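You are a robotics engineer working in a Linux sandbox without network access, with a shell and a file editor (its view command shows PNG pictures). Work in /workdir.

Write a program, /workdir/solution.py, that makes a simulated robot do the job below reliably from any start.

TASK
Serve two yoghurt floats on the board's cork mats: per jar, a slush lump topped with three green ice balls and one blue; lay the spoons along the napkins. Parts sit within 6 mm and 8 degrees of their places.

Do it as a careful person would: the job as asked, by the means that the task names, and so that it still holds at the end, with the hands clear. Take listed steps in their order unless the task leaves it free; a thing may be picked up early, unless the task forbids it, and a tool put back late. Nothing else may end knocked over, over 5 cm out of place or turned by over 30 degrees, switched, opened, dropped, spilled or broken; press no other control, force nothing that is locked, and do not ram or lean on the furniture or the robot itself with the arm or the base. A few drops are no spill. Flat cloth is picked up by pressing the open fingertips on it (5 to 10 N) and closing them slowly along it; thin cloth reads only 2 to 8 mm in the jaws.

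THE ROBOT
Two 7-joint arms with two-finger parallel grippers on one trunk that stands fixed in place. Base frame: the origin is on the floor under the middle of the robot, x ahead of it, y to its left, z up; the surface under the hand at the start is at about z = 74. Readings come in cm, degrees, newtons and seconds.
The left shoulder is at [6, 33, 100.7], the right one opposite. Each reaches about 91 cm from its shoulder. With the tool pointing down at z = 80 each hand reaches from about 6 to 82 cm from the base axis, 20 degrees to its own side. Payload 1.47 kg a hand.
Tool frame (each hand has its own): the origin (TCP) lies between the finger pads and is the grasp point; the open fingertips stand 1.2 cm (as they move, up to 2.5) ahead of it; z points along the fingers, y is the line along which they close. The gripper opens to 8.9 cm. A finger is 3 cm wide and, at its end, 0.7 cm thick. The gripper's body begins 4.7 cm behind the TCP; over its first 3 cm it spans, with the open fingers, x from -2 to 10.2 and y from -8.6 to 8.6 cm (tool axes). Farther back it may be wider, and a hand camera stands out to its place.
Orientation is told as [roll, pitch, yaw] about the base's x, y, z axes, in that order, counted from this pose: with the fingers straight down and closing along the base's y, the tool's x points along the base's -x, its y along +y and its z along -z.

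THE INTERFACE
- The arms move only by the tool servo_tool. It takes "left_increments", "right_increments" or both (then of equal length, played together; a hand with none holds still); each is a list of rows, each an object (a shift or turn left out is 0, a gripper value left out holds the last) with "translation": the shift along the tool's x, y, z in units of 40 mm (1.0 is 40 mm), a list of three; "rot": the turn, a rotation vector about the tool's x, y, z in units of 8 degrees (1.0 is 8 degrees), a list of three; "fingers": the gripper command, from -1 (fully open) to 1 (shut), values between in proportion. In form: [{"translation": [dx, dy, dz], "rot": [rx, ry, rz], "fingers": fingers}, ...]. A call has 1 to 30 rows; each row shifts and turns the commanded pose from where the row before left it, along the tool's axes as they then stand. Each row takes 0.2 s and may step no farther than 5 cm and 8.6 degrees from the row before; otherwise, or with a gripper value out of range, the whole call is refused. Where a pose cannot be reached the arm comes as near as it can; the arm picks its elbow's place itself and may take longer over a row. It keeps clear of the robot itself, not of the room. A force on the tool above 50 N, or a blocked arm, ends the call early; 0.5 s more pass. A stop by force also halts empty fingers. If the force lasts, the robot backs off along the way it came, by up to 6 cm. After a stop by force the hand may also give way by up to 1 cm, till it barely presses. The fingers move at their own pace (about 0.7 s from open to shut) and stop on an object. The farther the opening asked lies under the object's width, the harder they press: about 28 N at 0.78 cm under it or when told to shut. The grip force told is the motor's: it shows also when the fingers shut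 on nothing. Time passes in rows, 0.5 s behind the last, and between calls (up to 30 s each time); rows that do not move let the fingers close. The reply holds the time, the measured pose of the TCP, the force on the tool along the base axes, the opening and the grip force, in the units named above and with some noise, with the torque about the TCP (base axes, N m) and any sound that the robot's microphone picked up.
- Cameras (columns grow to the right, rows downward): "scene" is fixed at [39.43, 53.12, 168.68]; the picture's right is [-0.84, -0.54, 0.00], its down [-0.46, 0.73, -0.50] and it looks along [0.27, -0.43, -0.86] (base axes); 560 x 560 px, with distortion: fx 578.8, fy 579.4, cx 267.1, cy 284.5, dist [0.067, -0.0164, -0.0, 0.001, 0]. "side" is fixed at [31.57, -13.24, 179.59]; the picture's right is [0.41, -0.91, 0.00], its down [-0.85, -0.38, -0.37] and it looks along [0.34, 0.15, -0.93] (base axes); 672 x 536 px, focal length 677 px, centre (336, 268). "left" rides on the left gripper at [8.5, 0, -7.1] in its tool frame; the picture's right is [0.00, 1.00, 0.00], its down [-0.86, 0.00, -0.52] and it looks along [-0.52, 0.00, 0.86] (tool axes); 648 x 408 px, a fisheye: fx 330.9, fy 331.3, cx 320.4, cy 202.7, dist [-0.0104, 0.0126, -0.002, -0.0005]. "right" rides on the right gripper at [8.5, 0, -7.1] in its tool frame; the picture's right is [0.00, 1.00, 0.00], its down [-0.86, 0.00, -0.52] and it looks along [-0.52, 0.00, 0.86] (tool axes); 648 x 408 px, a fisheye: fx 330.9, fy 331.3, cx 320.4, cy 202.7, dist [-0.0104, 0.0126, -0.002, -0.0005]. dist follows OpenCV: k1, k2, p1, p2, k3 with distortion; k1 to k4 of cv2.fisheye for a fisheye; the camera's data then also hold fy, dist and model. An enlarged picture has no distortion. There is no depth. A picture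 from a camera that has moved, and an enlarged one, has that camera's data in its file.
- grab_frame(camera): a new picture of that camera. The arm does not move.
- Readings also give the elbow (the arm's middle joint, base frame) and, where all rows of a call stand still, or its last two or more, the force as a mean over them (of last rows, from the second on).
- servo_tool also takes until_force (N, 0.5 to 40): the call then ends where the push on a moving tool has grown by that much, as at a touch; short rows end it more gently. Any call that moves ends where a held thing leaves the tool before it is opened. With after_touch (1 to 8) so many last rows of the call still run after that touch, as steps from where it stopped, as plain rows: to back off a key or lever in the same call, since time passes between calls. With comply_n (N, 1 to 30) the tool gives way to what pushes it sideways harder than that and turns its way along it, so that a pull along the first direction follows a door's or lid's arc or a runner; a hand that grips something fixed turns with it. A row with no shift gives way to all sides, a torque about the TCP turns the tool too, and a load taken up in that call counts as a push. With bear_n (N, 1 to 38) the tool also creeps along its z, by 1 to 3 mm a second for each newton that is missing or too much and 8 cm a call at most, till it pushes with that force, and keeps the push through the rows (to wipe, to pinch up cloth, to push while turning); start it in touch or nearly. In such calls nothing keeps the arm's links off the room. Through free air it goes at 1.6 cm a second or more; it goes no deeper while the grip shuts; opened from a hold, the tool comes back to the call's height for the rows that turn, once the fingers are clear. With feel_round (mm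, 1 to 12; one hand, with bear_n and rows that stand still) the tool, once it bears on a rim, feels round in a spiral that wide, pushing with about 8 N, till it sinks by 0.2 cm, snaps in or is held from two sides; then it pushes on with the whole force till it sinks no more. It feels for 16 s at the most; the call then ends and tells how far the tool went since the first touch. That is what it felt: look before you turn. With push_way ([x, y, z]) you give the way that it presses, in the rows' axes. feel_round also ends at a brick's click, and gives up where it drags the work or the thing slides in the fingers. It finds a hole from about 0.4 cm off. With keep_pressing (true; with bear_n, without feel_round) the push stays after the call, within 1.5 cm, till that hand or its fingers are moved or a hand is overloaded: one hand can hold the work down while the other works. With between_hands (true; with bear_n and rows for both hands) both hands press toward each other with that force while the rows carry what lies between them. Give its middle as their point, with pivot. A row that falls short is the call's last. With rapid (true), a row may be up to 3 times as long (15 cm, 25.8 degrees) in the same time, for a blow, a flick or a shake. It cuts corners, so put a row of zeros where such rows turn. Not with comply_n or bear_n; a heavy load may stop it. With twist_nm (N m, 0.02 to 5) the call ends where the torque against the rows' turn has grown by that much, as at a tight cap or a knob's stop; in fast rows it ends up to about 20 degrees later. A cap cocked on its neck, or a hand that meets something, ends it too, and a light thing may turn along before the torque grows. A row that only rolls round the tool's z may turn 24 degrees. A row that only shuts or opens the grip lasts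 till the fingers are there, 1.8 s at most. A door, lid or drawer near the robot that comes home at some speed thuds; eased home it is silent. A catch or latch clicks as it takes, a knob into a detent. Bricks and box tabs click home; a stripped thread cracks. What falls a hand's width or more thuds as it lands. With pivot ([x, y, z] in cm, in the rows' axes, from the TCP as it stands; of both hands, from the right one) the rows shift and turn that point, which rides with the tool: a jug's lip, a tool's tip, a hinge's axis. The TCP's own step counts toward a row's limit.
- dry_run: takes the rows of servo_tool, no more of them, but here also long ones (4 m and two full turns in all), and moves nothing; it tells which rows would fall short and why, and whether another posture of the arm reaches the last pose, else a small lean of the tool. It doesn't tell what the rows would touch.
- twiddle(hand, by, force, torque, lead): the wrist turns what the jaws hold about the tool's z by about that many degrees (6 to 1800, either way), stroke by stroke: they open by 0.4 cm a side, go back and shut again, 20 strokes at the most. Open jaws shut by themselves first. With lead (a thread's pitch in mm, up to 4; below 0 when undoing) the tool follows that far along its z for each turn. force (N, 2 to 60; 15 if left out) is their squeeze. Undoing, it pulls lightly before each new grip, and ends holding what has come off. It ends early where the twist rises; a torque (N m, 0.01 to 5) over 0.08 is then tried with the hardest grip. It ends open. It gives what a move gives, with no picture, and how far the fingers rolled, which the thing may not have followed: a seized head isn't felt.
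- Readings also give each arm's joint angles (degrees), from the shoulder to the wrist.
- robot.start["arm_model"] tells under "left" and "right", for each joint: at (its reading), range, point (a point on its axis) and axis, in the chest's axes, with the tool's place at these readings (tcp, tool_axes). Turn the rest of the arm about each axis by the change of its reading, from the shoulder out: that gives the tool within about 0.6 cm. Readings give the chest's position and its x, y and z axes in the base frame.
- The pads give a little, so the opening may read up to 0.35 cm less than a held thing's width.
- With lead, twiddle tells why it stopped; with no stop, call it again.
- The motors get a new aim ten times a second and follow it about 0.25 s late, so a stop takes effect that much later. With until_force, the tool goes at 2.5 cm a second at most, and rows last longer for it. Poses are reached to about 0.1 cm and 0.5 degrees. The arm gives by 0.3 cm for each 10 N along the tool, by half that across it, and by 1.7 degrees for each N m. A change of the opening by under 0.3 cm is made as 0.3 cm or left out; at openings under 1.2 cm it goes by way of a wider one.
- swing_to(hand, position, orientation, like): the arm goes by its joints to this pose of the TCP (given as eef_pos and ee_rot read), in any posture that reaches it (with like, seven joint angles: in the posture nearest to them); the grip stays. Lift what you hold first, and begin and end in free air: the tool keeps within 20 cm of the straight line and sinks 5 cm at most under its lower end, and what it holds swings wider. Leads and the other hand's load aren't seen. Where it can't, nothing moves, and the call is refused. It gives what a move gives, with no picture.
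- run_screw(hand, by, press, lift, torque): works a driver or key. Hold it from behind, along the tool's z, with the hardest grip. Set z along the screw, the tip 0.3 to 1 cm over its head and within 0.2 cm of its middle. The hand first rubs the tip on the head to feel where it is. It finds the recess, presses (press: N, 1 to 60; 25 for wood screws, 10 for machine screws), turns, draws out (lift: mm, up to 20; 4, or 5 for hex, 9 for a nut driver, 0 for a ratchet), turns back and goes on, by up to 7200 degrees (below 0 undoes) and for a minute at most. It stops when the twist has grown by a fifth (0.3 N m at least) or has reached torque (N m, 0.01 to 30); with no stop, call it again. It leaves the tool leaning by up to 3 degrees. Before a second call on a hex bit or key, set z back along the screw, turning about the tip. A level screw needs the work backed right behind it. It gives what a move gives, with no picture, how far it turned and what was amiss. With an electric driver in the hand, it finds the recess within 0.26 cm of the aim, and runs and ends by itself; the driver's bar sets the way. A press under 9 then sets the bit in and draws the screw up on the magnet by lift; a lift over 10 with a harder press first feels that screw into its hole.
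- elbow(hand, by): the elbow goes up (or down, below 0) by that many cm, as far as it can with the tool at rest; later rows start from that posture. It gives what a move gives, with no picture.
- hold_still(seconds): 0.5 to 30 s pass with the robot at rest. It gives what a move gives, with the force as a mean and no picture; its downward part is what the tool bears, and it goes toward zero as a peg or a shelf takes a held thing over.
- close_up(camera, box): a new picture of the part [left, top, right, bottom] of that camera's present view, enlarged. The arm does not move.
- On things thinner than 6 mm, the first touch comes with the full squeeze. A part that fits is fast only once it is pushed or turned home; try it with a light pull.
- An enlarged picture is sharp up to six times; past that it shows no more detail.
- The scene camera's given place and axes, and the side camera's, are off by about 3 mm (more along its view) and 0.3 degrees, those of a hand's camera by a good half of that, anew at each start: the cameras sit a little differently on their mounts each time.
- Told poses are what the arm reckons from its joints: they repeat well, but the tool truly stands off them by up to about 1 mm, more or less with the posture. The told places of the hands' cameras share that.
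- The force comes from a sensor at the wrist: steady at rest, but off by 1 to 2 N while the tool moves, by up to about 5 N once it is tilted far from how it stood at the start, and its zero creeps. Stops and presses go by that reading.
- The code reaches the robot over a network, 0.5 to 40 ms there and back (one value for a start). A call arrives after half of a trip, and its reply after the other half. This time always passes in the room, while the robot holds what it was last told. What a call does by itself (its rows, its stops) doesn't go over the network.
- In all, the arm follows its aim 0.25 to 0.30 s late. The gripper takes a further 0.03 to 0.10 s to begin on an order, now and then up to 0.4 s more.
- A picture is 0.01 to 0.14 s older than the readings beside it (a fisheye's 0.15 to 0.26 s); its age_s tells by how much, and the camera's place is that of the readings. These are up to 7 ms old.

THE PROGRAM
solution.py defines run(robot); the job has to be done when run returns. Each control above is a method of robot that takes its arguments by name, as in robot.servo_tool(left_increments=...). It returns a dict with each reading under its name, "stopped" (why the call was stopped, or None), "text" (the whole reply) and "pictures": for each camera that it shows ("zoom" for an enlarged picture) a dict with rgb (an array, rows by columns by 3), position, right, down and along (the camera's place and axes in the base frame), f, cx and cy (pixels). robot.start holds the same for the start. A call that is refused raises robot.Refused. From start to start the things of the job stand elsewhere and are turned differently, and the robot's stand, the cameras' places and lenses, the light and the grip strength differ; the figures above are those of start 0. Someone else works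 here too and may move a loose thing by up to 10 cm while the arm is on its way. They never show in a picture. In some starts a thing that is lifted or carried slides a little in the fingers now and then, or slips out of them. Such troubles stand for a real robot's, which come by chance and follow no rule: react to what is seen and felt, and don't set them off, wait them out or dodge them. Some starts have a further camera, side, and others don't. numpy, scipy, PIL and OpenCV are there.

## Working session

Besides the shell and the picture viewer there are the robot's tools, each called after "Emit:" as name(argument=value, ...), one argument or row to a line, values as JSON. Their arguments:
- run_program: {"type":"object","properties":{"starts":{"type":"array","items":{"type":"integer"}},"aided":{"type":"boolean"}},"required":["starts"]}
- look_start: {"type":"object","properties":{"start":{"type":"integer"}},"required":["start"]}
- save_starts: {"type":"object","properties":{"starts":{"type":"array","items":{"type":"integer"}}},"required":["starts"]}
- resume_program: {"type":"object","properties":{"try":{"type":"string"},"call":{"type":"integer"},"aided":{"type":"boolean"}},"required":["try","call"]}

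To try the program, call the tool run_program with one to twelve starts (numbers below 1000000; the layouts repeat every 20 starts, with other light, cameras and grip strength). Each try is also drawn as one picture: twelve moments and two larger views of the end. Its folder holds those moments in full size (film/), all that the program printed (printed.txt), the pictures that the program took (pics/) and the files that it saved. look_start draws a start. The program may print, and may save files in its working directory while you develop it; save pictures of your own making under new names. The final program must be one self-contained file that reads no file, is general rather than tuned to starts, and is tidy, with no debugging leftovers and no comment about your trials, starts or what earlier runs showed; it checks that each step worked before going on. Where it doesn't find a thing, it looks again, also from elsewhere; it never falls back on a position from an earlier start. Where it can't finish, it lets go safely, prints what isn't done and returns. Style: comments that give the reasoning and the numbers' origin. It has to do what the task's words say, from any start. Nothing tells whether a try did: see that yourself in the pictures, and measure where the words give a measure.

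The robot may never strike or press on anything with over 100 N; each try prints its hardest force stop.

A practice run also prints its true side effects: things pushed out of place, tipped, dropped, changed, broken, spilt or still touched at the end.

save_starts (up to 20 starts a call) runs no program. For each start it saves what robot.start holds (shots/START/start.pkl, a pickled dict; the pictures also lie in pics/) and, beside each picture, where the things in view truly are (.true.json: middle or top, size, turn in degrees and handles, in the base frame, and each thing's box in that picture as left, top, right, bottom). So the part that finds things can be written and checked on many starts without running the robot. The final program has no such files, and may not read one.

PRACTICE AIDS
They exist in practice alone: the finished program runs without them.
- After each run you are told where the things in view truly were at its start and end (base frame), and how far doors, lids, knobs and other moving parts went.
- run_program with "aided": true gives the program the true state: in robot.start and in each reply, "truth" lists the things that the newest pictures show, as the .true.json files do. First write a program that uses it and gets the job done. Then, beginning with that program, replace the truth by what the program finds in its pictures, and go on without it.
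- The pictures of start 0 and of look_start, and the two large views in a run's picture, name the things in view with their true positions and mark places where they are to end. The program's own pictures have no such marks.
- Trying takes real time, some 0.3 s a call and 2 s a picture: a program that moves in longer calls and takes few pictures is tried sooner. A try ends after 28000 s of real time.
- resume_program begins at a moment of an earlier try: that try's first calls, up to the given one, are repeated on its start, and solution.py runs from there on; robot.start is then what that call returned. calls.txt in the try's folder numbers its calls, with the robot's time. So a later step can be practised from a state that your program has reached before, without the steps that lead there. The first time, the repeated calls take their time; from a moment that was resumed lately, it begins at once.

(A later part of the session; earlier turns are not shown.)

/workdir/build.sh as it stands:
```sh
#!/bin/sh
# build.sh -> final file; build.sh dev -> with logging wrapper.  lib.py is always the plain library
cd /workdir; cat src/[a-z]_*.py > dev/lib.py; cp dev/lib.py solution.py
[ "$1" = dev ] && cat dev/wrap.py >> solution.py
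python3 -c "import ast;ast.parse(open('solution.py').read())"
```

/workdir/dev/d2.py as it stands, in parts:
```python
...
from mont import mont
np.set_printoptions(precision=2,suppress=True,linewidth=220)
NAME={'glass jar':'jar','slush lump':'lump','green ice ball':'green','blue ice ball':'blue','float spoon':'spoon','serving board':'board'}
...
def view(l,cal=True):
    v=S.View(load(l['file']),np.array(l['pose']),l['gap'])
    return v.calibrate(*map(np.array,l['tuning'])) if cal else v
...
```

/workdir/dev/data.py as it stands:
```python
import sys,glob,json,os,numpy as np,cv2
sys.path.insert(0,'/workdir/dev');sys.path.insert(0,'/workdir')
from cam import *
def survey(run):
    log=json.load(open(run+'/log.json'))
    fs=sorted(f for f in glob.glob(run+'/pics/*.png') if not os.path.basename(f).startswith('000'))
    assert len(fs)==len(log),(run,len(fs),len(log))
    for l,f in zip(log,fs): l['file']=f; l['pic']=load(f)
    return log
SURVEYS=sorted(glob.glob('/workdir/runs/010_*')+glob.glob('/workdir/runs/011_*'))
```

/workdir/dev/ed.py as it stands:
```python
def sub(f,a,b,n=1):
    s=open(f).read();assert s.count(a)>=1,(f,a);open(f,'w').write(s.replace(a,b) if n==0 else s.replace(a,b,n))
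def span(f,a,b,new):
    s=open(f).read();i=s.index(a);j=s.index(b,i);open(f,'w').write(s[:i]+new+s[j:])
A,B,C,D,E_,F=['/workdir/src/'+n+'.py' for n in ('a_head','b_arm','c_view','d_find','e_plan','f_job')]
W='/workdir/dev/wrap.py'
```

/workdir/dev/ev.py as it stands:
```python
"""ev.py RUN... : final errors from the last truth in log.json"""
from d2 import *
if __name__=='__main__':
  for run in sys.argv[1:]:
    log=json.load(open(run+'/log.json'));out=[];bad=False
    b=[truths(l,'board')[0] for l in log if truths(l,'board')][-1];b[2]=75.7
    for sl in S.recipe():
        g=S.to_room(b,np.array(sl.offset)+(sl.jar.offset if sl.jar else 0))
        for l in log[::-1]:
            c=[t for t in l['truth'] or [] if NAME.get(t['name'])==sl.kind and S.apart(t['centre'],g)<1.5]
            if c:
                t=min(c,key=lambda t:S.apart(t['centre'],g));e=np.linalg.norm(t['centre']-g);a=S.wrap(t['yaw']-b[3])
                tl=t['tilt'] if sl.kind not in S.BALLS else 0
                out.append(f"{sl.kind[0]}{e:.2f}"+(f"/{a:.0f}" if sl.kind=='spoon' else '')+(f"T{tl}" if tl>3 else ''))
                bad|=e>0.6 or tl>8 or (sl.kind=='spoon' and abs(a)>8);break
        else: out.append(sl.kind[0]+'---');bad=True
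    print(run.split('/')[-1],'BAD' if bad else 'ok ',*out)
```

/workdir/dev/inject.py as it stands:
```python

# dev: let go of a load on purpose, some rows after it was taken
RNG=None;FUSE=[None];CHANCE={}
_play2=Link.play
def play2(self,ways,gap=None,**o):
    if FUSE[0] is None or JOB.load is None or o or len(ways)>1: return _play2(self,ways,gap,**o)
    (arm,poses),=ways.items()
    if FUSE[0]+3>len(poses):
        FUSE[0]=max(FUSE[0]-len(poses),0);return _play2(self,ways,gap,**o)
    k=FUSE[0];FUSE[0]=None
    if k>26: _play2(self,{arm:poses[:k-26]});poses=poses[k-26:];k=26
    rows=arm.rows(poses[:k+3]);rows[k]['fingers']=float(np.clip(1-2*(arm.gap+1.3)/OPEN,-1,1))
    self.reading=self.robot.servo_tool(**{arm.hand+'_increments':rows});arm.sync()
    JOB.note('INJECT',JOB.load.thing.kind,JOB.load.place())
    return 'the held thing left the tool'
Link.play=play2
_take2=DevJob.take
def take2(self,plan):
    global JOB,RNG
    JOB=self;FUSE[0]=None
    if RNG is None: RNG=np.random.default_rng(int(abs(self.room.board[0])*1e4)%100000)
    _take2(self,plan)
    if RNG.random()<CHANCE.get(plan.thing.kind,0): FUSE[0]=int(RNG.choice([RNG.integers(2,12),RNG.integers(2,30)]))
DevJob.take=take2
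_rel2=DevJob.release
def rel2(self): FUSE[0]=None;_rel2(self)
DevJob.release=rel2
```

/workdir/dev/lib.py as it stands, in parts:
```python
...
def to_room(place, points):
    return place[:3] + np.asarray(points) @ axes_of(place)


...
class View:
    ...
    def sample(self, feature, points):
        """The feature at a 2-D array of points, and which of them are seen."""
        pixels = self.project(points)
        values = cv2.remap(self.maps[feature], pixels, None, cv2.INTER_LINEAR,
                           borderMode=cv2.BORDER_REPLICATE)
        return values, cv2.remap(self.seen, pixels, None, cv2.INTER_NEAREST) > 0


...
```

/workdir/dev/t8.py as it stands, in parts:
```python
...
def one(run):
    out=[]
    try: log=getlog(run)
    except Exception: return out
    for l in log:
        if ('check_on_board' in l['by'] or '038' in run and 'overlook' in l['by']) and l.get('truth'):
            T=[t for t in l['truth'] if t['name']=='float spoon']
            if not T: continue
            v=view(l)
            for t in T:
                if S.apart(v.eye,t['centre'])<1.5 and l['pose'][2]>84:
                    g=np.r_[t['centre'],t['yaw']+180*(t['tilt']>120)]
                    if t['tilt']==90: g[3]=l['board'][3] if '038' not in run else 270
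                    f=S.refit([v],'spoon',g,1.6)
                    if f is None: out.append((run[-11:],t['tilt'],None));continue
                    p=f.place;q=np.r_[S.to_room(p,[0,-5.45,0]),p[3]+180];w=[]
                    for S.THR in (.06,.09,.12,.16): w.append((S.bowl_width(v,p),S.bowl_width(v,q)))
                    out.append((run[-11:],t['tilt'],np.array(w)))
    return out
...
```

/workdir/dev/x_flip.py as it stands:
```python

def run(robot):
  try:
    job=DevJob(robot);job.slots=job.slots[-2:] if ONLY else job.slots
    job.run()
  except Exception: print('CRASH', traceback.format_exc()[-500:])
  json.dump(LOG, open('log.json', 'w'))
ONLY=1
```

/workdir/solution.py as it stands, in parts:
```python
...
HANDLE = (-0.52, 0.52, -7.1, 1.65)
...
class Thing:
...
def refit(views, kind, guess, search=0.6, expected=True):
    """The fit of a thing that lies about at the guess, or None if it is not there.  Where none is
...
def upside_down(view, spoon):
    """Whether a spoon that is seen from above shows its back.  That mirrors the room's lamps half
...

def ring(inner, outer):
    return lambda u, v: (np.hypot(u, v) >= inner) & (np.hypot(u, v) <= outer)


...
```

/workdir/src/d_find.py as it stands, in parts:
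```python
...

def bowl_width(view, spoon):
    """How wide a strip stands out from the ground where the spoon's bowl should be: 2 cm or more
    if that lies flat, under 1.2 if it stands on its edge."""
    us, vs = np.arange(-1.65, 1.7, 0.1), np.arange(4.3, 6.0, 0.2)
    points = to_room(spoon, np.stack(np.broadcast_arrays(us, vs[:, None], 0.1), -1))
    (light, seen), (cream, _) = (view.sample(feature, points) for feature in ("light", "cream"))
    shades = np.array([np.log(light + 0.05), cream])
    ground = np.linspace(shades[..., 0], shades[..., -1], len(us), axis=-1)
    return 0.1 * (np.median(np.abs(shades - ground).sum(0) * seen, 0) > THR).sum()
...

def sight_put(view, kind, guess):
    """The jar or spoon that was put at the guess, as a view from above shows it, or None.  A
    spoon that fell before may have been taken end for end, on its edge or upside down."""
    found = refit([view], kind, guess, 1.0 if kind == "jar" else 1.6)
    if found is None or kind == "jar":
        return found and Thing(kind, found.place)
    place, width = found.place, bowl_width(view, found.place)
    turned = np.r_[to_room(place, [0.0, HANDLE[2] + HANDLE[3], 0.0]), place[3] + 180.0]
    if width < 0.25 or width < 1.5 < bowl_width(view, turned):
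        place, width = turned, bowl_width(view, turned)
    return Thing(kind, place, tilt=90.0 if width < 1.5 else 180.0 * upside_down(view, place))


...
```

```bash
cd /workdir; python3 - <<'E'
import sys;sys.path.insert(0,'dev')
from ed import *
span(D,"def bowl_width(","def sight_put(",'''def bowl_edges(view, spoon):
    """How sharply the spoon's bowl shows at its sides, as it does only when it lies flat, and how
    sharply anything shows between them.  Its shadow is soft and counts little."""
    us, vs = np.arange(-1.5, 1.6, 0.1), np.arange(4.7, 5.8, 0.2)
    points = to_room(spoon, np.stack(np.broadcast_arrays(us, vs[:, None], 0.1), -1))
    (light, seen), (cream, _) = (view.sample(feature, points) for feature in ("light", "cream"))
    shades = np.array([np.log(light + 0.05), cream])
    steps = np.median(np.abs(np.diff(shades, 2)).sum(0) * seen[:, 1:-1], 0) if MODE else np.median(np.abs(shades[..., 2:] - shades[..., :-2]).sum(0) * seen[:, 1:-1], 0)
    return min(steps[:5].max(), steps[-5:].max()), steps[5:-5].max()
MODE = 0

''')
E
./build.sh dev; cd dev; sed -i 's/for S.THR in (.06,.09,.12,.16): w.append((S.bowl_width(v,p),S.bowl_width(v,q)))/for S.MODE in (0,1): w+=list(zip(S.bowl_edges(v,p),S.bowl_edges(v,q)))/' t8.py; sed -i 's/precision=2/precision=2/' d2.py; python3 t8.py
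```

```text
[]
napkin flat 88
    [0.05 0.09 0.09 0.1  0.1  0.1 ] [0.45 0.45 0.45] turned [0.02 0.02 0.02 0.02 0.02]
    [0.09 0.09 0.1  0.1  0.1  0.1 ] [0.67 0.69 0.69] turned [0.02 0.02 0.03 0.03 0.07]
    [0.05 0.05 0.05 0.05 0.05 0.05] [0.25 0.26 0.26] turned [0.01 0.01 0.02 0.02 0.02]
    [0.04 0.04 0.04 0.05 0.05 0.05] [0.24 0.26 0.29] turned [0.02 0.02 0.02 0.02 0.03]
napkin edge 4
    [0.04 0.05 0.05 0.05] [0.05 0.05 0.05] turned [0.01 0.01 0.01 0.01]
    [0.71 0.81 0.9  1.16] [0.81 0.9  1.16] turned [0.01 0.01 0.01 0.02]
    [0.01 0.01 0.01 0.02] [0.01 0.01 0.02] turned [0.01 0.01 0.01 0.01]
    [0.33 0.39 0.42 0.54] [0.39 0.42 0.54] turned [0.01 0.01 0.01 0.01]
table flat 21
    [0.15 0.18 0.2  0.23 0.25 0.26] [0.35 0.37 0.38] turned [0.03 0.03 0.04 0.05 0.07]
    [0.08 0.09 0.1  0.1  0.11 0.11] [0.61 0.64 0.7 ] turned [0.09 0.1  0.15 0.17 0.39]
    [0.06 0.08 0.09 0.11 0.12 0.12] [0.2  0.22 0.22] turned [0.02 0.02 0.02 0.02 0.03]
    [0.05 0.06 0.06 0.06 0.07 0.07] [0.18 0.23 0.24] turned [0.05 0.06 0.07 0.09 0.11]
table edge 3
    [0.04 0.06 0.09] [0.04 0.06 0.09] turned [0.   0.   0.01]
    [0.29 0.56 0.85] [0.29 0.56 0.85] turned [0.   0.01 0.07]
    [0.01 0.02 0.06] [0.01 0.02 0.06] turned [0.   0.   0.01]
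    [0.2  0.3  0.42] [0.2  0.3  0.42] turned [0.   0.01 0.02]
```

```bash
cd /workdir; python3 - <<'E'
import sys;sys.path.insert(0,'dev')
from ed import *
span(D,"def bowl_edges(","def ring(",'''def bowl_edges(view, spoon):
    """How sharply a spoon's bowl shows at the weaker of its sides, and between them.  An edge
    reads 0.05 or more; bare ground and soft shadows read 0.02 at most."""
    us, vs = np.arange(-1.5, 1.6, 0.1), np.arange(4.7, 5.8, 0.2)
    points = to_room(spoon, np.stack(np.broadcast_arrays(us, vs[:, None], 0.1), -1))
    light, cream = (view.sample(feature, points)[0] for feature in ("light", "cream"))
    bends = np.median(np.abs(np.diff([np.log(light + 0.05), cream], 2)).sum(0), 0)
    return min(bends[:5].max(), bends[-5:].max()), bends[5:-5].max()


def sight_put(view, kind, guess):
    """The jar or spoon that was put at the guess, as a view from above shows it, or None.  A
    spoon that fell before may have been taken end for end, on its edge or upside down."""
    found = refit([view], kind, guess, 1.0 if kind == "jar" else 1.6)
    if found is None or kind == "jar":
        return found and Thing(kind, found.place)
    place = found.place
    if max(bowl_edges(view, place)) < 0.035:
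        place = np.r_[to_room(place, [0.0, HANDLE[2] + HANDLE[3], 0.0]), place[3] + 180.0]
    sides, between = bowl_edges(view, place)
    on_edge = sides < 0.035 and between > 0.1
    return Thing(kind, place, tilt=90.0 if on_edge else 180.0 * upside_down(view, place))


''')
E
./build.sh dev; cat dev/x_flip.py >> solution.py; sed -i 's/^ONLY=1/ONLY=0/' solution.py; grep -n "INJECT\|TROUBLE\|spoon 2" runs/037_start169/notes.txt | tail; tail -3 runs/037_start169/calls.txt
```

```text
196:[87 t1156] plan spoon 2 right [ 71.52 -26.6   76.1  272.89] (-2.8, 90.0, 24.0, 0.0) 90.0 24.0 -1.78
200:TROUBLE the spoon slipped out of the fingers
214:[103 t1258] plan spoon 2 right [ 70.28 -20.6   74.5  289.17] (-2.8, 90.0, 24.0, 0.0) 90.0 24.0 -3.63
221:[108 t1303] check spoon 2 [ 0.01  0.01 -0.    0.18]
236:[115 t1388] check spoon 2 [-0.01  0.03 -0.01  0.24]
895 1391.3 s servo_tool
896 1392.5 s servo_tool
897 1397.0 s servo_tool
```

```bash
cd /workdir; ./build.sh dev; cat dev/inject.py >> solution.py; cat >> solution.py <<'E'
CHANCE.update(spoon=.4,green=.12,blue=.12,lump=.2)
E
cat dev/rep.sh
```

```text
#!/bin/bash
cd /workdir/dev; R=$(ls -d ../runs/$1_start*); python3 ev.py $R; for r in $R; do grep -E "TROUBLE|short|stuck|servo|no stroke|touch|Error" $r/notes.txt | cut -c1-${2:-170} | head -8 | sed "s|^|${r##*start} |"; done
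```

Emit:
run_program(
  starts=[337,169,442,463,484,505,526,547,568,590,611,632],
  aided=true,
)

```text
start 337: the program ran to its end; ended at 3154 s after 2073 calls; force stops 0; side effects: none; picture: runs/044_start337/film.png
truly, at the start (base frame, cm): serving board middle [64.3, -7.0, 74.9], turned 5.0 degrees; glass jar middle [83.3, 30.5, 78.6], turned 162.0 degrees; slush lump middle [47.5, 26.6, 75.7], turned -51.0 degrees; float spoon middle [71.2, -31.0, 76.1], turned -110.0 degrees; green ice ball middle [77.1, -43.6, 75.2], turned -101.0 degrees; green ice ball middle [62.1, -45.6, 75.2], turned -14.0 degrees; green ice ball middle [53.1, -35.2, 75.7], turned -86.0 degrees; blue ice ball middle [78.9, -22.0, 75.2], turned -140.0 degrees; glass jar middle [76.1, 11.4, 78.6], turned 36.0 degrees; slush lump middle [52.6, 20.4, 75.7], turned -51.0 degrees; float spoon middle [69.4, -35.9, 76.1], turned -110.0 degrees; green ice ball middle [39.4, -35.2, 75.2], turned 41.0 degrees; green ice ball middle [66.8, -20.7, 75.2], turned -18.0 degrees; green ice ball middle [35.9, -45.2, 75.2], turned 19.0 degrees; blue ice ball middle [33.9, -27.9, 75.2], turned 107.0 degrees; slush dish middle [50.0, 23.5, 74.4], turned -51.0 degrees
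truly, at the end (base frame, cm): serving board middle [64.3, -7.0, 74.9], turned 5.0 degrees; glass jar middle [69.4, -6.5, 79.8], turned 132.0 degrees; slush lump middle [69.3, -6.6, 79.9], turned -84.0 degrees; float spoon middle [78.4, -6.0, 76.2], turned -20.0 degrees; green ice ball middle [70.4, -5.1, 82.4], turned -52.0 degrees; green ice ball middle [67.9, -5.3, 82.4], turned 49.0 degrees; green ice ball middle [68.1, -7.9, 82.4], turned -71.0 degrees; blue ice ball middle [70.7, -7.6, 82.4], turned -138.0 degrees; glass jar middle [53.3, -8.0, 79.8], turned 6.0 degrees; slush lump middle [53.2, -8.0, 79.9], turned -87.0 degrees; float spoon middle [61.4, -7.0, 76.2], turned 5.0 degrees; green ice ball middle [54.4, -6.4, 82.4], turned 85.0 degrees; green ice ball middle [51.8, -6.8, 82.4], turned 0.0 degrees; green ice ball middle [52.1, -9.3, 82.4], turned 67.0 degrees; blue ice ball middle [54.5, -9.0, 82.4], turned 92.0 degrees; ice ball mould middle [55.6, -33.1, 74.4], turned -90.0 degrees
Looking again: the jar is not where it was.
Looking again: the blue is not where it was.
Looking again: the blue is not where it was.
Looking again: the blue is not where it was.
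Looking again: the blue is not where it was.
Looking again: the spoon can't be brought to its place.
Looking again: the spoon can't be brought to its place.
Looking again: the spoon is not in the fingers.
Looking again: the spoon is not where it was.
Looking again: the spoon can't be brought to its place.
Looking again: the spoon is not in the fingers.
Looking again: the spoon can't be brought to its place.
Looking again: the spoon is not where it was.
Looking again: the spoon is not in the fingers.
Looking again: the spoon can't be brought to its place.
Looking again: the spoon can't be brought to its place.
Not done: spoon 2

start 169: the program ran to its end; ended at 2619 s after 1707 calls; force stops 0; side effects: none; picture: runs/044_start169/film.png
truly, at the start (base frame, cm): serving board middle [61.5, -1.6, 74.9], turned -97.0 degrees; glass jar middle [82.7, 17.2, 78.6], turned 86.0 degrees; slush lump middle [56.2, 30.4, 75.7], turned -125.0 degrees; float spoon middle [71.4, -26.4, 76.1], turned -87.0 degrees; green ice ball middle [39.4, -9.7, 75.2], turned -155.0 degrees; green ice ball middle [50.0, -44.8, 75.2], turned -50.0 degrees; green ice ball middle [31.0, -21.4, 75.2], turned 159.0 degrees; blue ice ball middle [49.7, 7.0, 75.2], turned -97.0 degrees; glass jar middle [84.1, 31.7, 78.6], turned 138.0 degrees; slush lump middle [51.7, 23.9, 75.7], turned -125.0 degrees; float spoon middle [71.6, -31.6, 76.1], turned -87.0 degrees; green ice ball middle [44.7, -18.5, 75.2], turned -91.0 degrees; green ice ball middle [76.0, -19.0, 75.2], turned 168.0 degrees; green ice ball middle [59.7, -43.2, 75.2], turned -35.0 degrees; blue ice ball middle [45.7, -34.8, 75.2], turned -89.0 degrees; ice ball mould middle [55.5, -29.0, 74.4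], turned -90.0 degrees
truly, at the end (base frame, cm): serving board middle [61.6, -1.5, 74.9], turned -97.0 degrees; glass jar middle [61.2, -6.5, 79.8], turned 73.0 degrees; slush lump middle [62.7, 9.4, 79.9], turned -147.0 degrees; float spoon middle [76.1, -1.7, 74.5], turned -88.0 degrees; green ice ball middle [64.1, 7.8, 82.4], turned -135.0 degrees; green ice ball middle [62.5, -5.4, 82.4], turned -7.0 degrees; green ice ball middle [64.1, 10.4, 82.4], turned -155.0 degrees; blue ice ball middle [61.5, 8.3, 82.4], turned -97.0 degrees; glass jar middle [62.8, 9.3, 79.8], turned 108.0 degrees; slush lump middle [61.3, -6.2, 79.9], turned -154.0 degrees; float spoon middle [70.6, -32.0, 76.1], turned -84.0 degrees; green ice ball middle [61.7, 10.9, 82.4], turned -38.0 degrees; green ice ball middle [62.2, -7.8, 82.4], turned 177.0 degrees; green ice ball middle [60.1, -5.1, 82.4], turned 44.0 degrees; blue ice ball middle [59.8, -7.6, 82.4], turned -59.0 degrees; ice ball mould middle [55.5, -29.0, 74.4], turned -90.0 degrees
Looking again: the green is not in the fingers.
Looking again: the spoon is not in the fingers.
Looking again: the spoon is not in the fingers.
Looking again: the spoon is not in the fingers.
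Looking again: the spoon is not in the fingers.
Looking again: the spoon is not in the fingers.
Looking again: the spoon is not in the fingers.
Looking again: the spoon is not in the fingers.
Looking again: the spoon is not in the fingers.
Looking again: the spoon is not in the fingers.
Looking again: the spoon is not in the fingers.
Looking again: the spoon is not in the fingers.
Looking again: the spoon is not in the fingers.
Looking again: the spoon is not in the fingers.
Looking again: the spoon is not in the fingers.
Looking again: the spoon is not in the fingers.
Not done: spoon 1, spoon 2

start 442: the program ran to its end; ended at 2327 s after 1429 calls; force stops 0; side effects: none; picture: runs/044_start442/film.png
truly, at the start (base frame, cm): serving board middle [65.3, 1.7, 74.9], turned -178.0 degrees; glass jar middle [61.3, 22.7, 78.6], turned -53.0 degrees; slush lump middle [37.6, 32.0, 75.7], turned -77.0 degrees; float spoon middle [75.5, -23.3, 76.1], turned -91.0 degrees; green ice ball middle [77.5, -10.5, 75.2], turned 55.0 degrees; green ice ball middle [69.7, -9.8, 75.2], turned 2.0 degrees; green ice ball middle [45.1, -33.2, 75.2], turned 90.0 degrees; blue ice ball middle [44.3, -4.3, 75.2], turned 120.0 degrees; glass jar middle [74.4, 24.4, 78.6], turned -44.0 degrees; slush lump middle [39.4, 24.2, 75.7], turned -77.0 degrees; float spoon middle [75.3, -28.5, 76.1], turned -91.0 degrees; green ice ball middle [46.1, -8.8, 75.2], turned -169.0 degrees; green ice ball middle [39.4, 10.9, 75.2], turned 152.0 degrees; green ice ball middle [41.2, -19.3, 75.2], turned -64.0 degrees; blue ice ball middle [62.8, -11.1, 75.2], turned 61.0 degrees; ice ball mould middle [55.5, -24.0, 74.4], turned -90.0 degrees
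truly, at the end (base frame, cm): serving board middle [65.3, 1.7, 74.9], turned -178.0 degrees; glass jar middle [76.3, 2.0, 79.8], turned -68.0 degrees; slush lump middle [60.2, 1.5, 79.9], turned -120.0 degrees; float spoon middle [68.4, 1.8, 76.2], turned -178.0 degrees; green ice ball middle [61.7, 2.8, 82.4], turned 73.0 degrees; green ice ball middle [59.2, 0.1, 82.4], turned -1.0 degrees; green ice ball middle [61.6, 0.3, 82.4], turned 122.0 degrees; blue ice ball middle [75.0, 3.3, 82.4], turned 61.0 degrees; glass jar middle [60.4, 1.5, 79.8], turned -59.0 degrees; slush lump middle [76.4, 1.9, 79.9], turned -27.0 degrees; float spoon middle [59.8, -25.3, 75.4], turned -92.0 degrees; green ice ball middle [77.6, 3.4, 82.4], turned -123.0 degrees; green ice ball middle [77.8, 0.9, 82.4], turned 148.0 degrees; green ice ball middle [75.3, 0.7, 82.4], turned -40.0 degrees; blue ice ball middle [59.0, 2.7, 82.4], turned 77.0 degrees; slush dish middle [38.5, 28.1, 74.4], turned -77.0 degrees
Looking again: the jar is not where it was.
Looking again: a jar is not where it was.
Looking again: a jar is not where it was.
Looking again: the spoon is not in the fingers.
Looking again: no spoon can be reached.
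Looking again: no spoon can be reached.
Looking again: no spoon can be reached.
Looking again: no spoon can be reached.
Looking again: no spoon can be reached.
Looking again: no spoon can be reached.
Looking again: no spoon can be reached.
Looking again: no spoon can be reached.
Looking again: no spoon can be reached.
Looking again: no spoon can be reached.
Looking again: no spoon can be reached.
Looking again: no spoon can be reached.
Not done: spoon 2

start 463: the program ran to its end; ended at 2435 s after 1595 calls; force stops 0; side effects: none; picture: runs/044_start463/film.png
truly, at the start (base frame, cm): serving board middle [59.9, 4.4, 74.9], turned -92.0 degrees; glass jar middle [60.1, 30.2, 78.6], turned -101.0 degrees; slush lump middle [43.6, 30.6, 75.7], turned -95.0 degrees; float spoon middle [73.1, -20.2, 76.1], turned -104.0 degrees; green ice ball middle [41.2, -13.8, 75.2], turned -170.0 degrees; green ice ball middle [34.8, -18.8, 75.2], turned -136.0 degrees; green ice ball middle [83.4, -5.8, 75.2], turned 91.0 degrees; blue ice ball middle [40.3, -36.3, 75.2], turned 58.0 degrees; glass jar middle [76.8, 26.3, 78.6], turned -22.0 degrees; slush lump middle [42.9, 22.7, 75.7], turned -95.0 degrees; float spoon middle [71.8, -25.3, 76.1], turned -104.0 degrees; green ice ball middle [70.5, -4.4, 75.2], turned -51.0 degrees; green ice ball middle [42.2, 7.1, 75.2], turned 115.0 degrees; green ice ball middle [73.2, 14.6, 75.2], turned -105.0 degrees; blue ice ball middle [75.6, -7.7, 75.2], turned -71.0 degrees; ice ball mould middle [55.5, -24.0, 74.4], turned -90.0 degrees
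truly, at the end (base frame, cm): serving board middle [59.9, 4.4, 74.9], turned -92.0 degrees; glass jar middle [60.2, 15.4, 79.8], turned -116.0 degrees; slush lump middle [59.9, -0.7, 79.9], turned -149.0 degrees; float spoon middle [60.0, 7.4, 76.2], turned -92.0 degrees; green ice ball middle [61.5, 16.8, 82.4], turned -124.0 degrees; green ice ball middle [59.0, 16.9, 82.4], turned -140.0 degrees; green ice ball middle [58.6, 0.7, 82.4], turned 110.0 degrees; blue ice ball middle [59.2, 14.1, 82.4], turned 104.0 degrees; glass jar middle [59.8, -0.6, 79.8], turned -52.0 degrees; slush lump middle [60.1, 15.4, 79.9], turned -66.0 degrees; float spoon middle [71.1, -20.0, 75.9], turned 70.0 degrees; green ice ball middle [61.1, -2.0, 82.4], turned -24.0 degrees; green ice ball middle [61.6, 14.1, 82.4], turned 95.0 degrees; green ice ball middle [61.0, 0.4, 82.4], turned -122.0 degrees; blue ice ball middle [58.5, -1.7, 82.4], turned -57.0 degrees; slush dish middle [43.2, 26.7, 74.4], turned -95.0 degrees
Looking again: the green is not in the fingers.
Looking again: the green is not in the fingers.
Looking again: the spoon is not where it was.
Looking again: the spoon is not in the fingers.
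Looking again: no spoon is in view.
Looking again: the spoon is not in the fingers.
Looking again: the spoon is not in the fingers.
Looking again: the spoon is not in the fingers.
Looking again: the spoon is not in the fingers.
Looking again: the spoon is not in the fingers.
Looking again: the spoon is not in the fingers.
Looking again: the spoon is not in the fingers.
Looking again: the spoon is not in the fingers.
Looking again: the spoon is not in the fingers.
Looking again: the spoon is not in the fingers.
Looking again: the spoon is not in the fingers.
Not done: spoon 2

start 484: the program ran to its end; ended at 2452 s after 1580 calls; force stops 0; side effects: none; picture: runs/044_start484/film.png
truly, at the start (base frame, cm): serving board middle [62.7, -0.4, 74.9], turned -3.0 degrees; glass jar middle [83.6, 37.1, 78.6], turned -130.0 degrees; slush lump middle [66.5, 35.9, 75.7], turned -98.0 degrees; float spoon middle [75.3, -20.5, 76.1], turned -87.0 degrees; green ice ball middle [54.3, -11.9, 75.2], turned 166.0 degrees; green ice ball middle [78.0, -11.7, 75.2], turned 133.0 degrees; green ice ball middle [55.8, -41.9, 75.2], turned 132.0 degrees; blue ice ball middle [47.7, -31.1, 75.2], turned 34.0 degrees; glass jar middle [78.9, 17.9, 78.6], turned -110.0 degrees; slush lump middle [65.4, 28.0, 75.7], turned -98.0 degrees; float spoon middle [75.6, -25.7, 76.1], turned -87.0 degrees; green ice ball middle [43.6, -22.3, 75.2], turned -130.0 degrees; green ice ball middle [40.4, -11.9, 75.2], turned -21.0 degrees; green ice ball middle [83.5, -33.4, 75.2], turned -52.0 degrees; blue ice ball middle [49.3, -25.2, 75.2], turned 14.0 degrees; ice ball mould middle [60.5, -24.0, 74.4], turned -90.0 degrees
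truly, at the end (base frame, cm): serving board middle [62.7, -0.4, 74.9], turned -3.0 degrees; glass jar middle [67.7, -0.6, 79.8], turned -161.0 degrees; slush lump middle [51.7, 0.2, 79.9], turned -174.0 degrees; float spoon middle [75.6, -1.0, 76.2], turned -3.0 degrees; green ice ball middle [50.6, 1.5, 82.4], turned -177.0 degrees; green ice ball middle [66.1, -1.8, 82.4], turned 73.0 degrees; green ice ball middle [67.2, 1.4, 81.8], turned 170.0 degrees; blue ice ball middle [68.4, -2.4, 82.4], turned 79.0 degrees; glass jar middle [51.8, 0.1, 79.8], turned -125.0 degrees; slush lump middle [67.3, -1.6, 79.9], turned 105.0 degrees; float spoon middle [60.0, 0.1, 76.2], turned 2.0 degrees; green ice ball middle [53.0, 1.2, 82.4], turned -101.0 degrees; green ice ball middle [50.5, -1.1, 82.4], turned -17.0 degrees; green ice ball middle [69.4, 0.8, 81.5], turned -26.0 degrees; blue ice ball middle [53.0, -1.1, 82.4], turned 29.0 degrees
Looking again: the spoon is not in the fingers.
Looking again: the spoon is not in the fingers.
Looking again: a jar is not where it was.
Looking again: the spoon is not in the fingers.
Not done: green ball in jar 2, blue ball in jar 2

start 505: the program ran to its end; ended at 1074 s after 725 calls; force stops 0; side effects: none; picture: runs/044_start505/film.png
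truly, at the start (base frame, cm): serving board middle [58.0, 5.0, 74.9], turned -90.0 degrees; glass jar middle [76.2, 30.7, 78.6], turned 118.0 degrees; slush lump middle [51.0, 37.1, 75.7], turned -96.0 degrees; float spoon middle [73.9, -23.3, 76.1], turned -95.0 degrees; green ice ball middle [70.8, 2.6, 75.2], turned 158.0 degrees; green ice ball middle [78.9, -33.7, 75.2], turned 3.0 degrees; green ice ball middle [45.5, -1.5, 75.2], turned -21.0 degrees; blue ice ball middle [58.3, -38.3, 75.2], turned -29.0 degrees; glass jar middle [45.3, 9.3, 78.6], turned -179.0 degrees; slush lump middle [50.3, 29.2, 75.7], turned -96.0 degrees; float spoon middle [73.5, -28.4, 76.1], turned -95.0 degrees; green ice ball middle [42.6, -30.6, 75.2], turned -173.0 degrees; green ice ball middle [36.1, -21.4, 75.2], turned 99.0 degrees; green ice ball middle [42.1, -11.4, 75.2], turned -114.0 degrees; blue ice ball middle [35.7, -27.1, 75.2], turned -95.0 degrees; ice ball mould middle [55.5, -24.0, 74.4], turned -90.0 degrees
truly, at the end (base frame, cm): serving board middle [58.0, 5.0, 74.9], turned -90.0 degrees; glass jar middle [58.0, 0.0, 79.8], turned 88.0 degrees; slush lump middle [57.9, 16.0, 79.9], turned -136.0 degrees; float spoon middle [58.1, -8.1, 76.2], turned -90.0 degrees; green ice ball middle [59.3, -1.2, 82.4], turned 153.0 degrees; green ice ball middle [56.8, 1.3, 82.4], turned 92.0 degrees; green ice ball middle [59.3, 14.8, 82.4], turned 7.0 degrees; blue ice ball middle [56.9, -1.2, 82.4], turned 0.0 degrees; glass jar middle [58.0, 16.0, 79.8], turned -166.0 degrees; slush lump middle [58.0, 0.1, 79.9], turned -132.0 degrees; float spoon middle [58.2, 8.0, 76.2], turned -90.0 degrees; green ice ball middle [59.3, 1.2, 82.4], turned -143.0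 degrees; green ice ball middle [59.2, 17.2, 82.4], turned 142.0 degrees; green ice ball middle [56.7, 17.5, 82.4], turned -84.0 degrees; blue ice ball middle [56.8, 15.0, 82.4], turned -4.0 degrees; slush dish middle [50.7, 33.1, 74.4], turned -96.0 degrees
Looking again: the blue is not where it was.
Looking again: the blue is not where it was.
Both floats are served.

start 526: the program ran to its end; ended at 1664 s after 1095 calls; force stops 0; side effects: none; picture: runs/044_start526/film.png
truly, at the start (base frame, cm): serving board middle [43.5, 2.9, 74.9], turned 10.0 degrees; glass jar middle [57.3, 42.0, 78.6], turned -148.0 degrees; slush lump middle [58.8, 28.7, 75.7], turned -54.0 degrees; float spoon middle [70.8, -23.1, 76.1], turned -81.0 degrees; green ice ball middle [66.9, -8.2, 75.2], turned -153.0 degrees; green ice ball middle [51.1, -11.8, 75.2], turned 31.0 degrees; green ice ball middle [33.7, -27.9, 75.2], turned -101.0 degrees; blue ice ball middle [48.9, -42.2, 75.2], turned 130.0 degrees; glass jar middle [75.9, 15.7, 78.6], turned 85.0 degrees; slush lump middle [63.5, 22.2, 75.7], turned -54.0 degrees; float spoon middle [71.7, -28.2, 76.1], turned -81.0 degrees; green ice ball middle [44.5, -21.5, 75.2], turned -67.0 degrees; green ice ball middle [51.4, -31.1, 75.7], turned -2.0 degrees; green ice ball middle [73.7, -14.5, 75.2], turned -89.0 degrees; blue ice ball middle [61.1, -46.7, 75.2], turned -144.0 degrees; ice ball mould middle [53.7, -28.8, 74.4], turned -86.0 degrees
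truly, at the end (base frame, cm): serving board middle [43.5, 2.9, 74.9], turned 10.0 degrees; glass jar middle [32.8, 0.8, 79.8], turned 164.0 degrees; slush lump middle [48.4, 3.9, 79.9], turned -148.0 degrees; float spoon middle [40.5, 2.5, 76.2], turned 10.0 degrees; green ice ball middle [31.7, -0.6, 82.4], turned -119.0 degrees; green ice ball middle [31.2, 2.0, 82.4], turned 33.0 degrees; green ice ball middle [33.7, 2.2, 82.4], turned -85.0 degrees; blue ice ball middle [49.7, 2.9, 82.4], turned 174.0 degrees; glass jar middle [48.3, 3.7, 79.8], turned 71.0 degrees; slush lump middle [32.7, 0.9, 79.9], turned -94.0 degrees; float spoon middle [56.2, 5.4, 76.2], turned 11.0 degrees; green ice ball middle [46.7, 4.8, 82.4], turned -26.0 degrees; green ice ball middle [47.2, 2.2, 82.4], turned 45.0 degrees; green ice ball middle [49.3, 5.3, 82.4], turned -61.0 degrees; blue ice ball middle [34.2, -0.2, 82.4], turned -86.0 degrees; ice ball mould middle [53.7, -28.8, 74.4], turned -86.0 degrees
Looking again: the jar is not in the fingers.
Both floats are served.

start 547: the program ran to its end; ended at 1444 s after 947 calls; force stops 0; side effects: none; picture: runs/044_start547/film.png
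truly, at the start (base frame, cm): serving board middle [58.0, 10.0, 74.9], turned -90.0 degrees; glass jar middle [75.1, 45.6, 78.6], turned 17.0 degrees; slush lump middle [52.0, 44.0, 75.7], turned -80.0 degrees; float spoon middle [73.7, -20.1, 76.1], turned -98.0 degrees; green ice ball middle [47.2, -3.9, 75.2], turned -84.0 degrees; green ice ball middle [47.2, 19.7, 75.2], turned 46.0 degrees; green ice ball middle [42.7, -33.6, 75.2], turned -124.0 degrees; blue ice ball middle [44.6, -11.0, 75.2], turned -85.0 degrees; glass jar middle [72.2, 11.3, 78.6], turned -56.0 degrees; slush lump middle [53.4, 36.1, 75.7], turned -80.0 degrees; float spoon middle [73.0, -25.2, 76.1], turned -98.0 degrees; green ice ball middle [76.0, 2.3, 75.2], turned -157.0 degrees; green ice ball middle [44.6, -28.4, 75.2], turned 172.0 degrees; green ice ball middle [63.9, -34.3, 75.2], turned -8.0 degrees; blue ice ball middle [70.5, -1.0, 75.2], turned 173.0 degrees; ice ball mould middle [55.5, -19.0, 74.4], turned -90.0 degrees
truly, at the end (base frame, cm): serving board middle [58.0, 10.0, 74.9], turned -90.0 degrees; glass jar middle [58.0, 5.0, 79.8], turned -29.0 degrees; slush lump middle [57.9, 5.0, 79.9], turned -137.0 degrees; float spoon middle [58.1, -3.1, 76.2], turned -90.0 degrees; green ice ball middle [59.3, 22.3, 82.4], turned -71.0 degrees; green ice ball middle [59.5, 19.9, 82.4], turned 63.0 degrees; green ice ball middle [59.3, 3.8, 82.4], turned -101.0 degrees; blue ice ball middle [57.0, 19.9, 82.4], turned -55.0 degrees; glass jar middle [58.1, 21.0, 79.8], turned -56.0 degrees; slush lump middle [58.3, 21.0, 79.9], turned -114.0 degrees; float spoon middle [58.1, 13.0, 76.2], turned -90.0 degrees; green ice ball middle [56.6, 6.3, 82.4], turned -153.0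 degrees; green ice ball middle [59.4, 6.4, 82.4], turned 171.0 degrees; green ice ball middle [56.9, 22.3, 82.4], turned 44.0 degrees; blue ice ball middle [56.9, 3.9, 82.4], turned 173.0 degrees; slush dish middle [52.7, 40.0, 74.4], turned -80.0 degrees
Looking again: the lump is not in the fingers.
Looking again: the lump is not in the fingers.
Looking again: the spoon is not in the fingers.
Looking again: the spoon is not in the fingers.
Both floats are served.

start 568: the program ran to its end; ended at 1471 s after 937 calls; force stops 0; side effects: none; picture: runs/044_start568/film.png
truly, at the start (base frame, cm): serving board middle [58.0, -5.0, 74.9], turned -90.0 degrees; glass jar middle [69.2, 38.9, 78.6], turned -95.0 degrees; slush lump middle [55.0, 31.1, 75.7], turned -117.0 degrees; float spoon middle [70.1, -30.6, 76.1], turned -86.0 degrees; green ice ball middle [72.7, -43.7, 75.2], turned 72.0 degrees; green ice ball middle [34.9, -34.6, 75.2], turned -172.0 degrees; green ice ball middle [37.7, -3.8, 75.2], turned 130.0 degrees; blue ice ball middle [77.3, -8.9, 75.2], turned 167.0 degrees; glass jar middle [72.9, 11.5, 78.6], turned 125.0 degrees; slush lump middle [51.4, 23.9, 75.7], turned -117.0 degrees; float spoon middle [70.5, -35.7, 76.1], turned -86.0 degrees; green ice ball middle [45.3, -9.9, 75.2], turned -115.0 degrees; green ice ball middle [42.5, -34.1, 75.2], turned 149.0 degrees; green ice ball middle [43.9, -26.4, 75.2], turned 55.0 degrees; blue ice ball middle [73.2, -15.2, 75.2], turned 142.0 degrees; ice ball mould middle [55.5, -34.0, 74.4], turned -90.0 degrees
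truly, at the end (base frame, cm): serving board middle [58.0, -5.0, 74.9], turned -90.0 degrees; glass jar middle [58.1, 6.0, 79.8], turned -125.0 degrees; slush lump middle [58.0, 6.1, 79.9], turned -144.0 degrees; float spoon middle [58.0, -18.0, 76.2], turned -90.0 degrees; green ice ball middle [59.6, -11.1, 82.4], turned 99.0 degrees; green ice ball middle [56.8, -8.6, 82.4], turned -154.0 degrees; green ice ball middle [59.4, 4.9, 82.4], turned 140.0 degrees; blue ice ball middle [57.0, -11.0, 82.4], turned -179.0 degrees; glass jar middle [58.1, -9.9, 79.8], turned 97.0 degrees; slush lump middle [58.0, -9.8, 79.9], turned -134.0 degrees; float spoon middle [58.1, -1.9, 76.2], turned -90.0 degrees; green ice ball middle [59.3, 7.2, 82.4], turned -100.0 degrees; green ice ball middle [56.8, 7.4, 82.4], turned -168.0 degrees; green ice ball middle [59.3, -8.7, 82.4], turned 70.0 degrees; blue ice ball middle [56.9, 5.0, 82.4], turned 156.0 degrees; ice ball mould middle [55.5, -34.0, 74.4], turned -90.0 degrees
Looking again: the green is not in the fingers.
Looking again: the spoon is not in the fingers.
Both floats are served.

start 590: the program ran to its end; ended at 2136 s after 1416 calls; force stops 0; side effects: none; picture: runs/044_start590/film.png
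truly, at the start (base frame, cm): serving board middle [45.7, 7.6, 74.9], turned 162.0 degrees; glass jar middle [64.9, 31.0, 78.6], turned -108.0 degrees; slush lump middle [48.6, 40.3, 75.7], turned -89.0 degrees; float spoon middle [71.0, -20.9, 76.1], turned -108.0 degrees; green ice ball middle [77.7, -9.9, 75.2], turned -34.0 degrees; green ice ball middle [58.8, -7.6, 75.2], turned -159.0 degrees; green ice ball middle [50.6, -39.2, 75.2], turned 55.0 degrees; blue ice ball middle [69.2, -2.5, 75.2], turned 178.0 degrees; glass jar middle [72.3, 15.6, 78.6], turned 160.0 degrees; slush lump middle [48.7, 32.3, 75.7], turned -89.0 degrees; float spoon middle [69.4, -25.8, 76.1], turned -108.0 degrees; green ice ball middle [49.1, -7.8, 75.2], turned 8.0 degrees; green ice ball middle [72.5, -7.8, 75.2], turned -36.0 degrees; green ice ball middle [78.0, -32.6, 75.2], turned 129.0 degrees; blue ice ball middle [70.5, -14.0, 75.2], turned 167.0 degrees; ice ball mould middle [55.5, -24.0, 74.4], turned -90.0 degrees
truly, at the end (base frame, cm): serving board middle [45.7, 7.5, 74.9], turned 162.0 degrees; glass jar middle [56.2, 4.1, 79.8], turned -116.0 degrees; slush lump middle [56.2, 4.1, 79.9], turned -172.0 degrees; float spoon middle [48.5, 6.5, 76.2], turned 163.0 degrees; green ice ball middle [42.4, 9.7, 82.4], turned 12.0 degrees; green ice ball middle [57.9, 4.9, 82.4], turned 29.0 degrees; green ice ball middle [54.6, 3.4, 82.4], turned 98.0 degrees; blue ice ball middle [40.1, 10.5, 82.4], turned 116.0 degrees; glass jar middle [40.9, 9.1, 79.8], turned 145.0 degrees; slush lump middle [41.1, 9.0, 79.9], turned -117.0 degrees; float spoon middle [61.2, -22.4, 75.6], turned -118.0 degrees; green ice ball middle [57.0, 2.6, 82.4], turned 23.0 degrees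; green ice ball middle [41.8, 7.4, 82.4], turned -4.0 degrees; green ice ball middle [39.2, 8.0, 82.4], turned 172.0 degrees; blue ice ball middle [55.6, 5.7, 82.4], turned -177.0 degrees; slush dish middle [48.7, 36.3, 74.4], turned -89.0 degrees
Looking again: the jar is not where it was.
Looking again: the jar slid down in the fingers.
Looking again: the green is not in the fingers.
Looking again: the green is not in the fingers.
Looking again: the green is not in the fingers.
Looking again: the blue is not in the fingers.
Looking again: the spoon is not in the fingers.
Looking again: no spoon can be reached.
Looking again: no spoon can be reached.
Looking again: no spoon can be reached.
Looking again: no spoon can be reached.
Looking again: no spoon can be reached.
Looking again: no spoon can be reached.
Looking again: no spoon can be reached.
Looking again: no spoon can be reached.
Looking again: no spoon can be reached.
Not done: spoon 2

start 611: the program ran to its end; ended at 1065 s after 717 calls; force stops 0; side effects: none; picture: runs/044_start611/film.png
truly, at the start (base frame, cm): serving board middle [69.4, 17.4, 74.9], turned -84.0 degrees; glass jar middle [52.7, 23.5, 78.6], turned -166.0 degrees; slush lump middle [53.4, 51.0, 75.7], turned -59.0 degrees; float spoon middle [80.8, -5.4, 76.1], turned -75.0 degrees; green ice ball middle [69.1, -3.5, 75.2], turned 161.0 degrees; green ice ball middle [47.1, -22.6, 75.2], turned 86.0 degrees; green ice ball middle [41.4, -27.9, 75.2], turned -56.0 degrees; blue ice ball middle [36.3, -7.7, 75.2], turned 85.0 degrees; glass jar middle [78.3, 53.2, 78.6], turned 117.0 degrees; slush lump middle [57.5, 44.1, 75.7], turned -59.0 degrees; float spoon middle [82.1, -10.4, 76.1], turned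 -75.0 degrees; green ice ball middle [73.1, -25.3, 75.2], turned 169.0 degrees; green ice ball middle [47.8, 14.2, 75.2], turned 138.0 degrees; green ice ball middle [41.2, 7.6, 75.2], turned 51.0 degrees; blue ice ball middle [49.0, 8.7, 75.2], turned -100.0 degrees; ice ball mould middle [55.5, -14.0, 74.4], turned -90.0 degrees
truly, at the end (base frame, cm): serving board middle [69.4, 17.4, 74.9], turned -84.0 degrees; glass jar middle [68.2, 28.3, 79.8], turned -151.0 degrees; slush lump middle [69.7, 12.3, 79.9], turned -76.0 degrees; float spoon middle [70.9, 4.4, 76.2], turned -84.0 degrees; green ice ball middle [71.3, 11.2, 82.4], turned 169.0 degrees; green ice ball middle [70.8, 13.8, 82.4], turned 67.0 degrees; green ice ball middle [66.8, 29.6, 82.4], turned 2.0 degrees; blue ice ball middle [68.8, 11.1, 82.4], turned 130.0 degrees; glass jar middle [69.9, 12.4, 79.8], turned 86.0 degrees; slush lump middle [67.8, 28.5, 79.9], turned -13.0 degrees; float spoon middle [69.2, 20.3, 76.2], turned -84.0 degrees; green ice ball middle [68.4, 13.7, 82.4], turned -149.0 degrees; green ice ball middle [69.8, 27.0, 82.3], turned 173.0 degrees; green ice ball middle [69.3, 29.8, 82.4], turned 84.0 degrees; blue ice ball middle [67.0, 27.1, 82.4], turned -70.0 degrees; slush dish middle [55.4, 47.6, 74.4], turned -59.0 degrees
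Looking again: the lump is not in the fingers.
Both floats are served.

start 632: the program ran to its end; ended at 2455 s after 1591 calls; force stops 0; side effects: none; picture: runs/044_start632/film.png
truly, at the start (base frame, cm): serving board middle [57.4, 9.2, 74.9], turned -89.0 degrees; glass jar middle [69.5, 44.5, 78.6], turned 18.0 degrees; slush lump middle [51.1, 41.1, 75.7], turned -77.0 degrees; float spoon middle [74.1, -17.9, 76.1], turned -100.0 degrees; green ice ball middle [50.3, -38.1, 75.2], turned 30.0 degrees; green ice ball middle [45.1, 2.3, 75.2], turned -161.0 degrees; green ice ball middle [35.6, -13.9, 75.2], turned -80.0 degrees; blue ice ball middle [46.5, -8.1, 75.2], turned 145.0 degrees; glass jar middle [76.6, 8.5, 78.6], turned 176.0 degrees; slush lump middle [52.9, 33.3, 75.7], turned -77.0 degrees; float spoon middle [73.2, -23.1, 76.1], turned -100.0 degrees; green ice ball middle [69.3, 4.1, 75.2], turned 179.0 degrees; green ice ball middle [38.6, 9.1, 75.2], turned -172.0 degrees; green ice ball middle [74.9, -7.1, 75.2], turned 71.0 degrees; blue ice ball middle [41.9, -20.0, 75.2], turned 99.0 degrees; ice ball mould middle [55.5, -19.0, 74.4], turned -90.0 degrees
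truly, at the end (base frame, cm): serving board middle [57.4, 9.2, 74.9], turned -89.0 degrees; glass jar middle [57.2, 20.2, 79.8], turned -12.0 degrees; slush lump middle [57.5, 4.3, 79.9], turned -124.0 degrees; float spoon middle [74.6, -14.8, 74.6], turned 67.0 degrees; green ice ball middle [58.8, 5.4, 82.4], turned 63.0 degrees; green ice ball middle [56.0, 21.5, 82.4], turned -127.0 degrees; green ice ball middle [58.6, 21.6, 82.4], turned -37.0 degrees; blue ice ball middle [56.3, 3.0, 82.4], turned 128.0 degrees; glass jar middle [57.5, 4.2, 79.8], turned 162.0 degrees; slush lump middle [57.2, 20.2, 79.9], turned -59.0 degrees; float spoon middle [73.7, -13.2, 74.5], turned -112.0 degrees; green ice ball middle [58.8, 3.1, 82.4], turned 165.0 degrees; green ice ball middle [58.3, 19.0, 82.4], turned -162.0 degrees; green ice ball middle [56.4, 5.7, 82.4], turned 87.0 degrees; blue ice ball middle [55.9, 18.9, 82.4], turned 144.0 degrees; slush dish middle [52.0, 37.2, 74.4], turned -77.0 degrees
Looking again: the green is not in the fingers.
Looking again: the blue is not in the fingers.
Looking again: the spoon is not in the fingers.
Looking again: the spoon is not in the fingers.
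Looking again: the spoon is not in the fingers.
Looking again: the spoon is not in the fingers.
Looking again: the spoon is not in the fingers.
Looking again: the spoon is not in the fingers.
Looking again: the spoon is not in the fingers.
Looking again: the spoon is not in the fingers.
Looking again: the spoon is not in the fingers.
Looking again: the spoon is not in the fingers.
Looking again: the spoon is not in the fingers.
Looking again: the spoon is not in the fingers.
Looking again: the spoon is not in the fingers.
Looking again: the spoon is not in the fingers.
Not done: spoon 1, spoon 2
```

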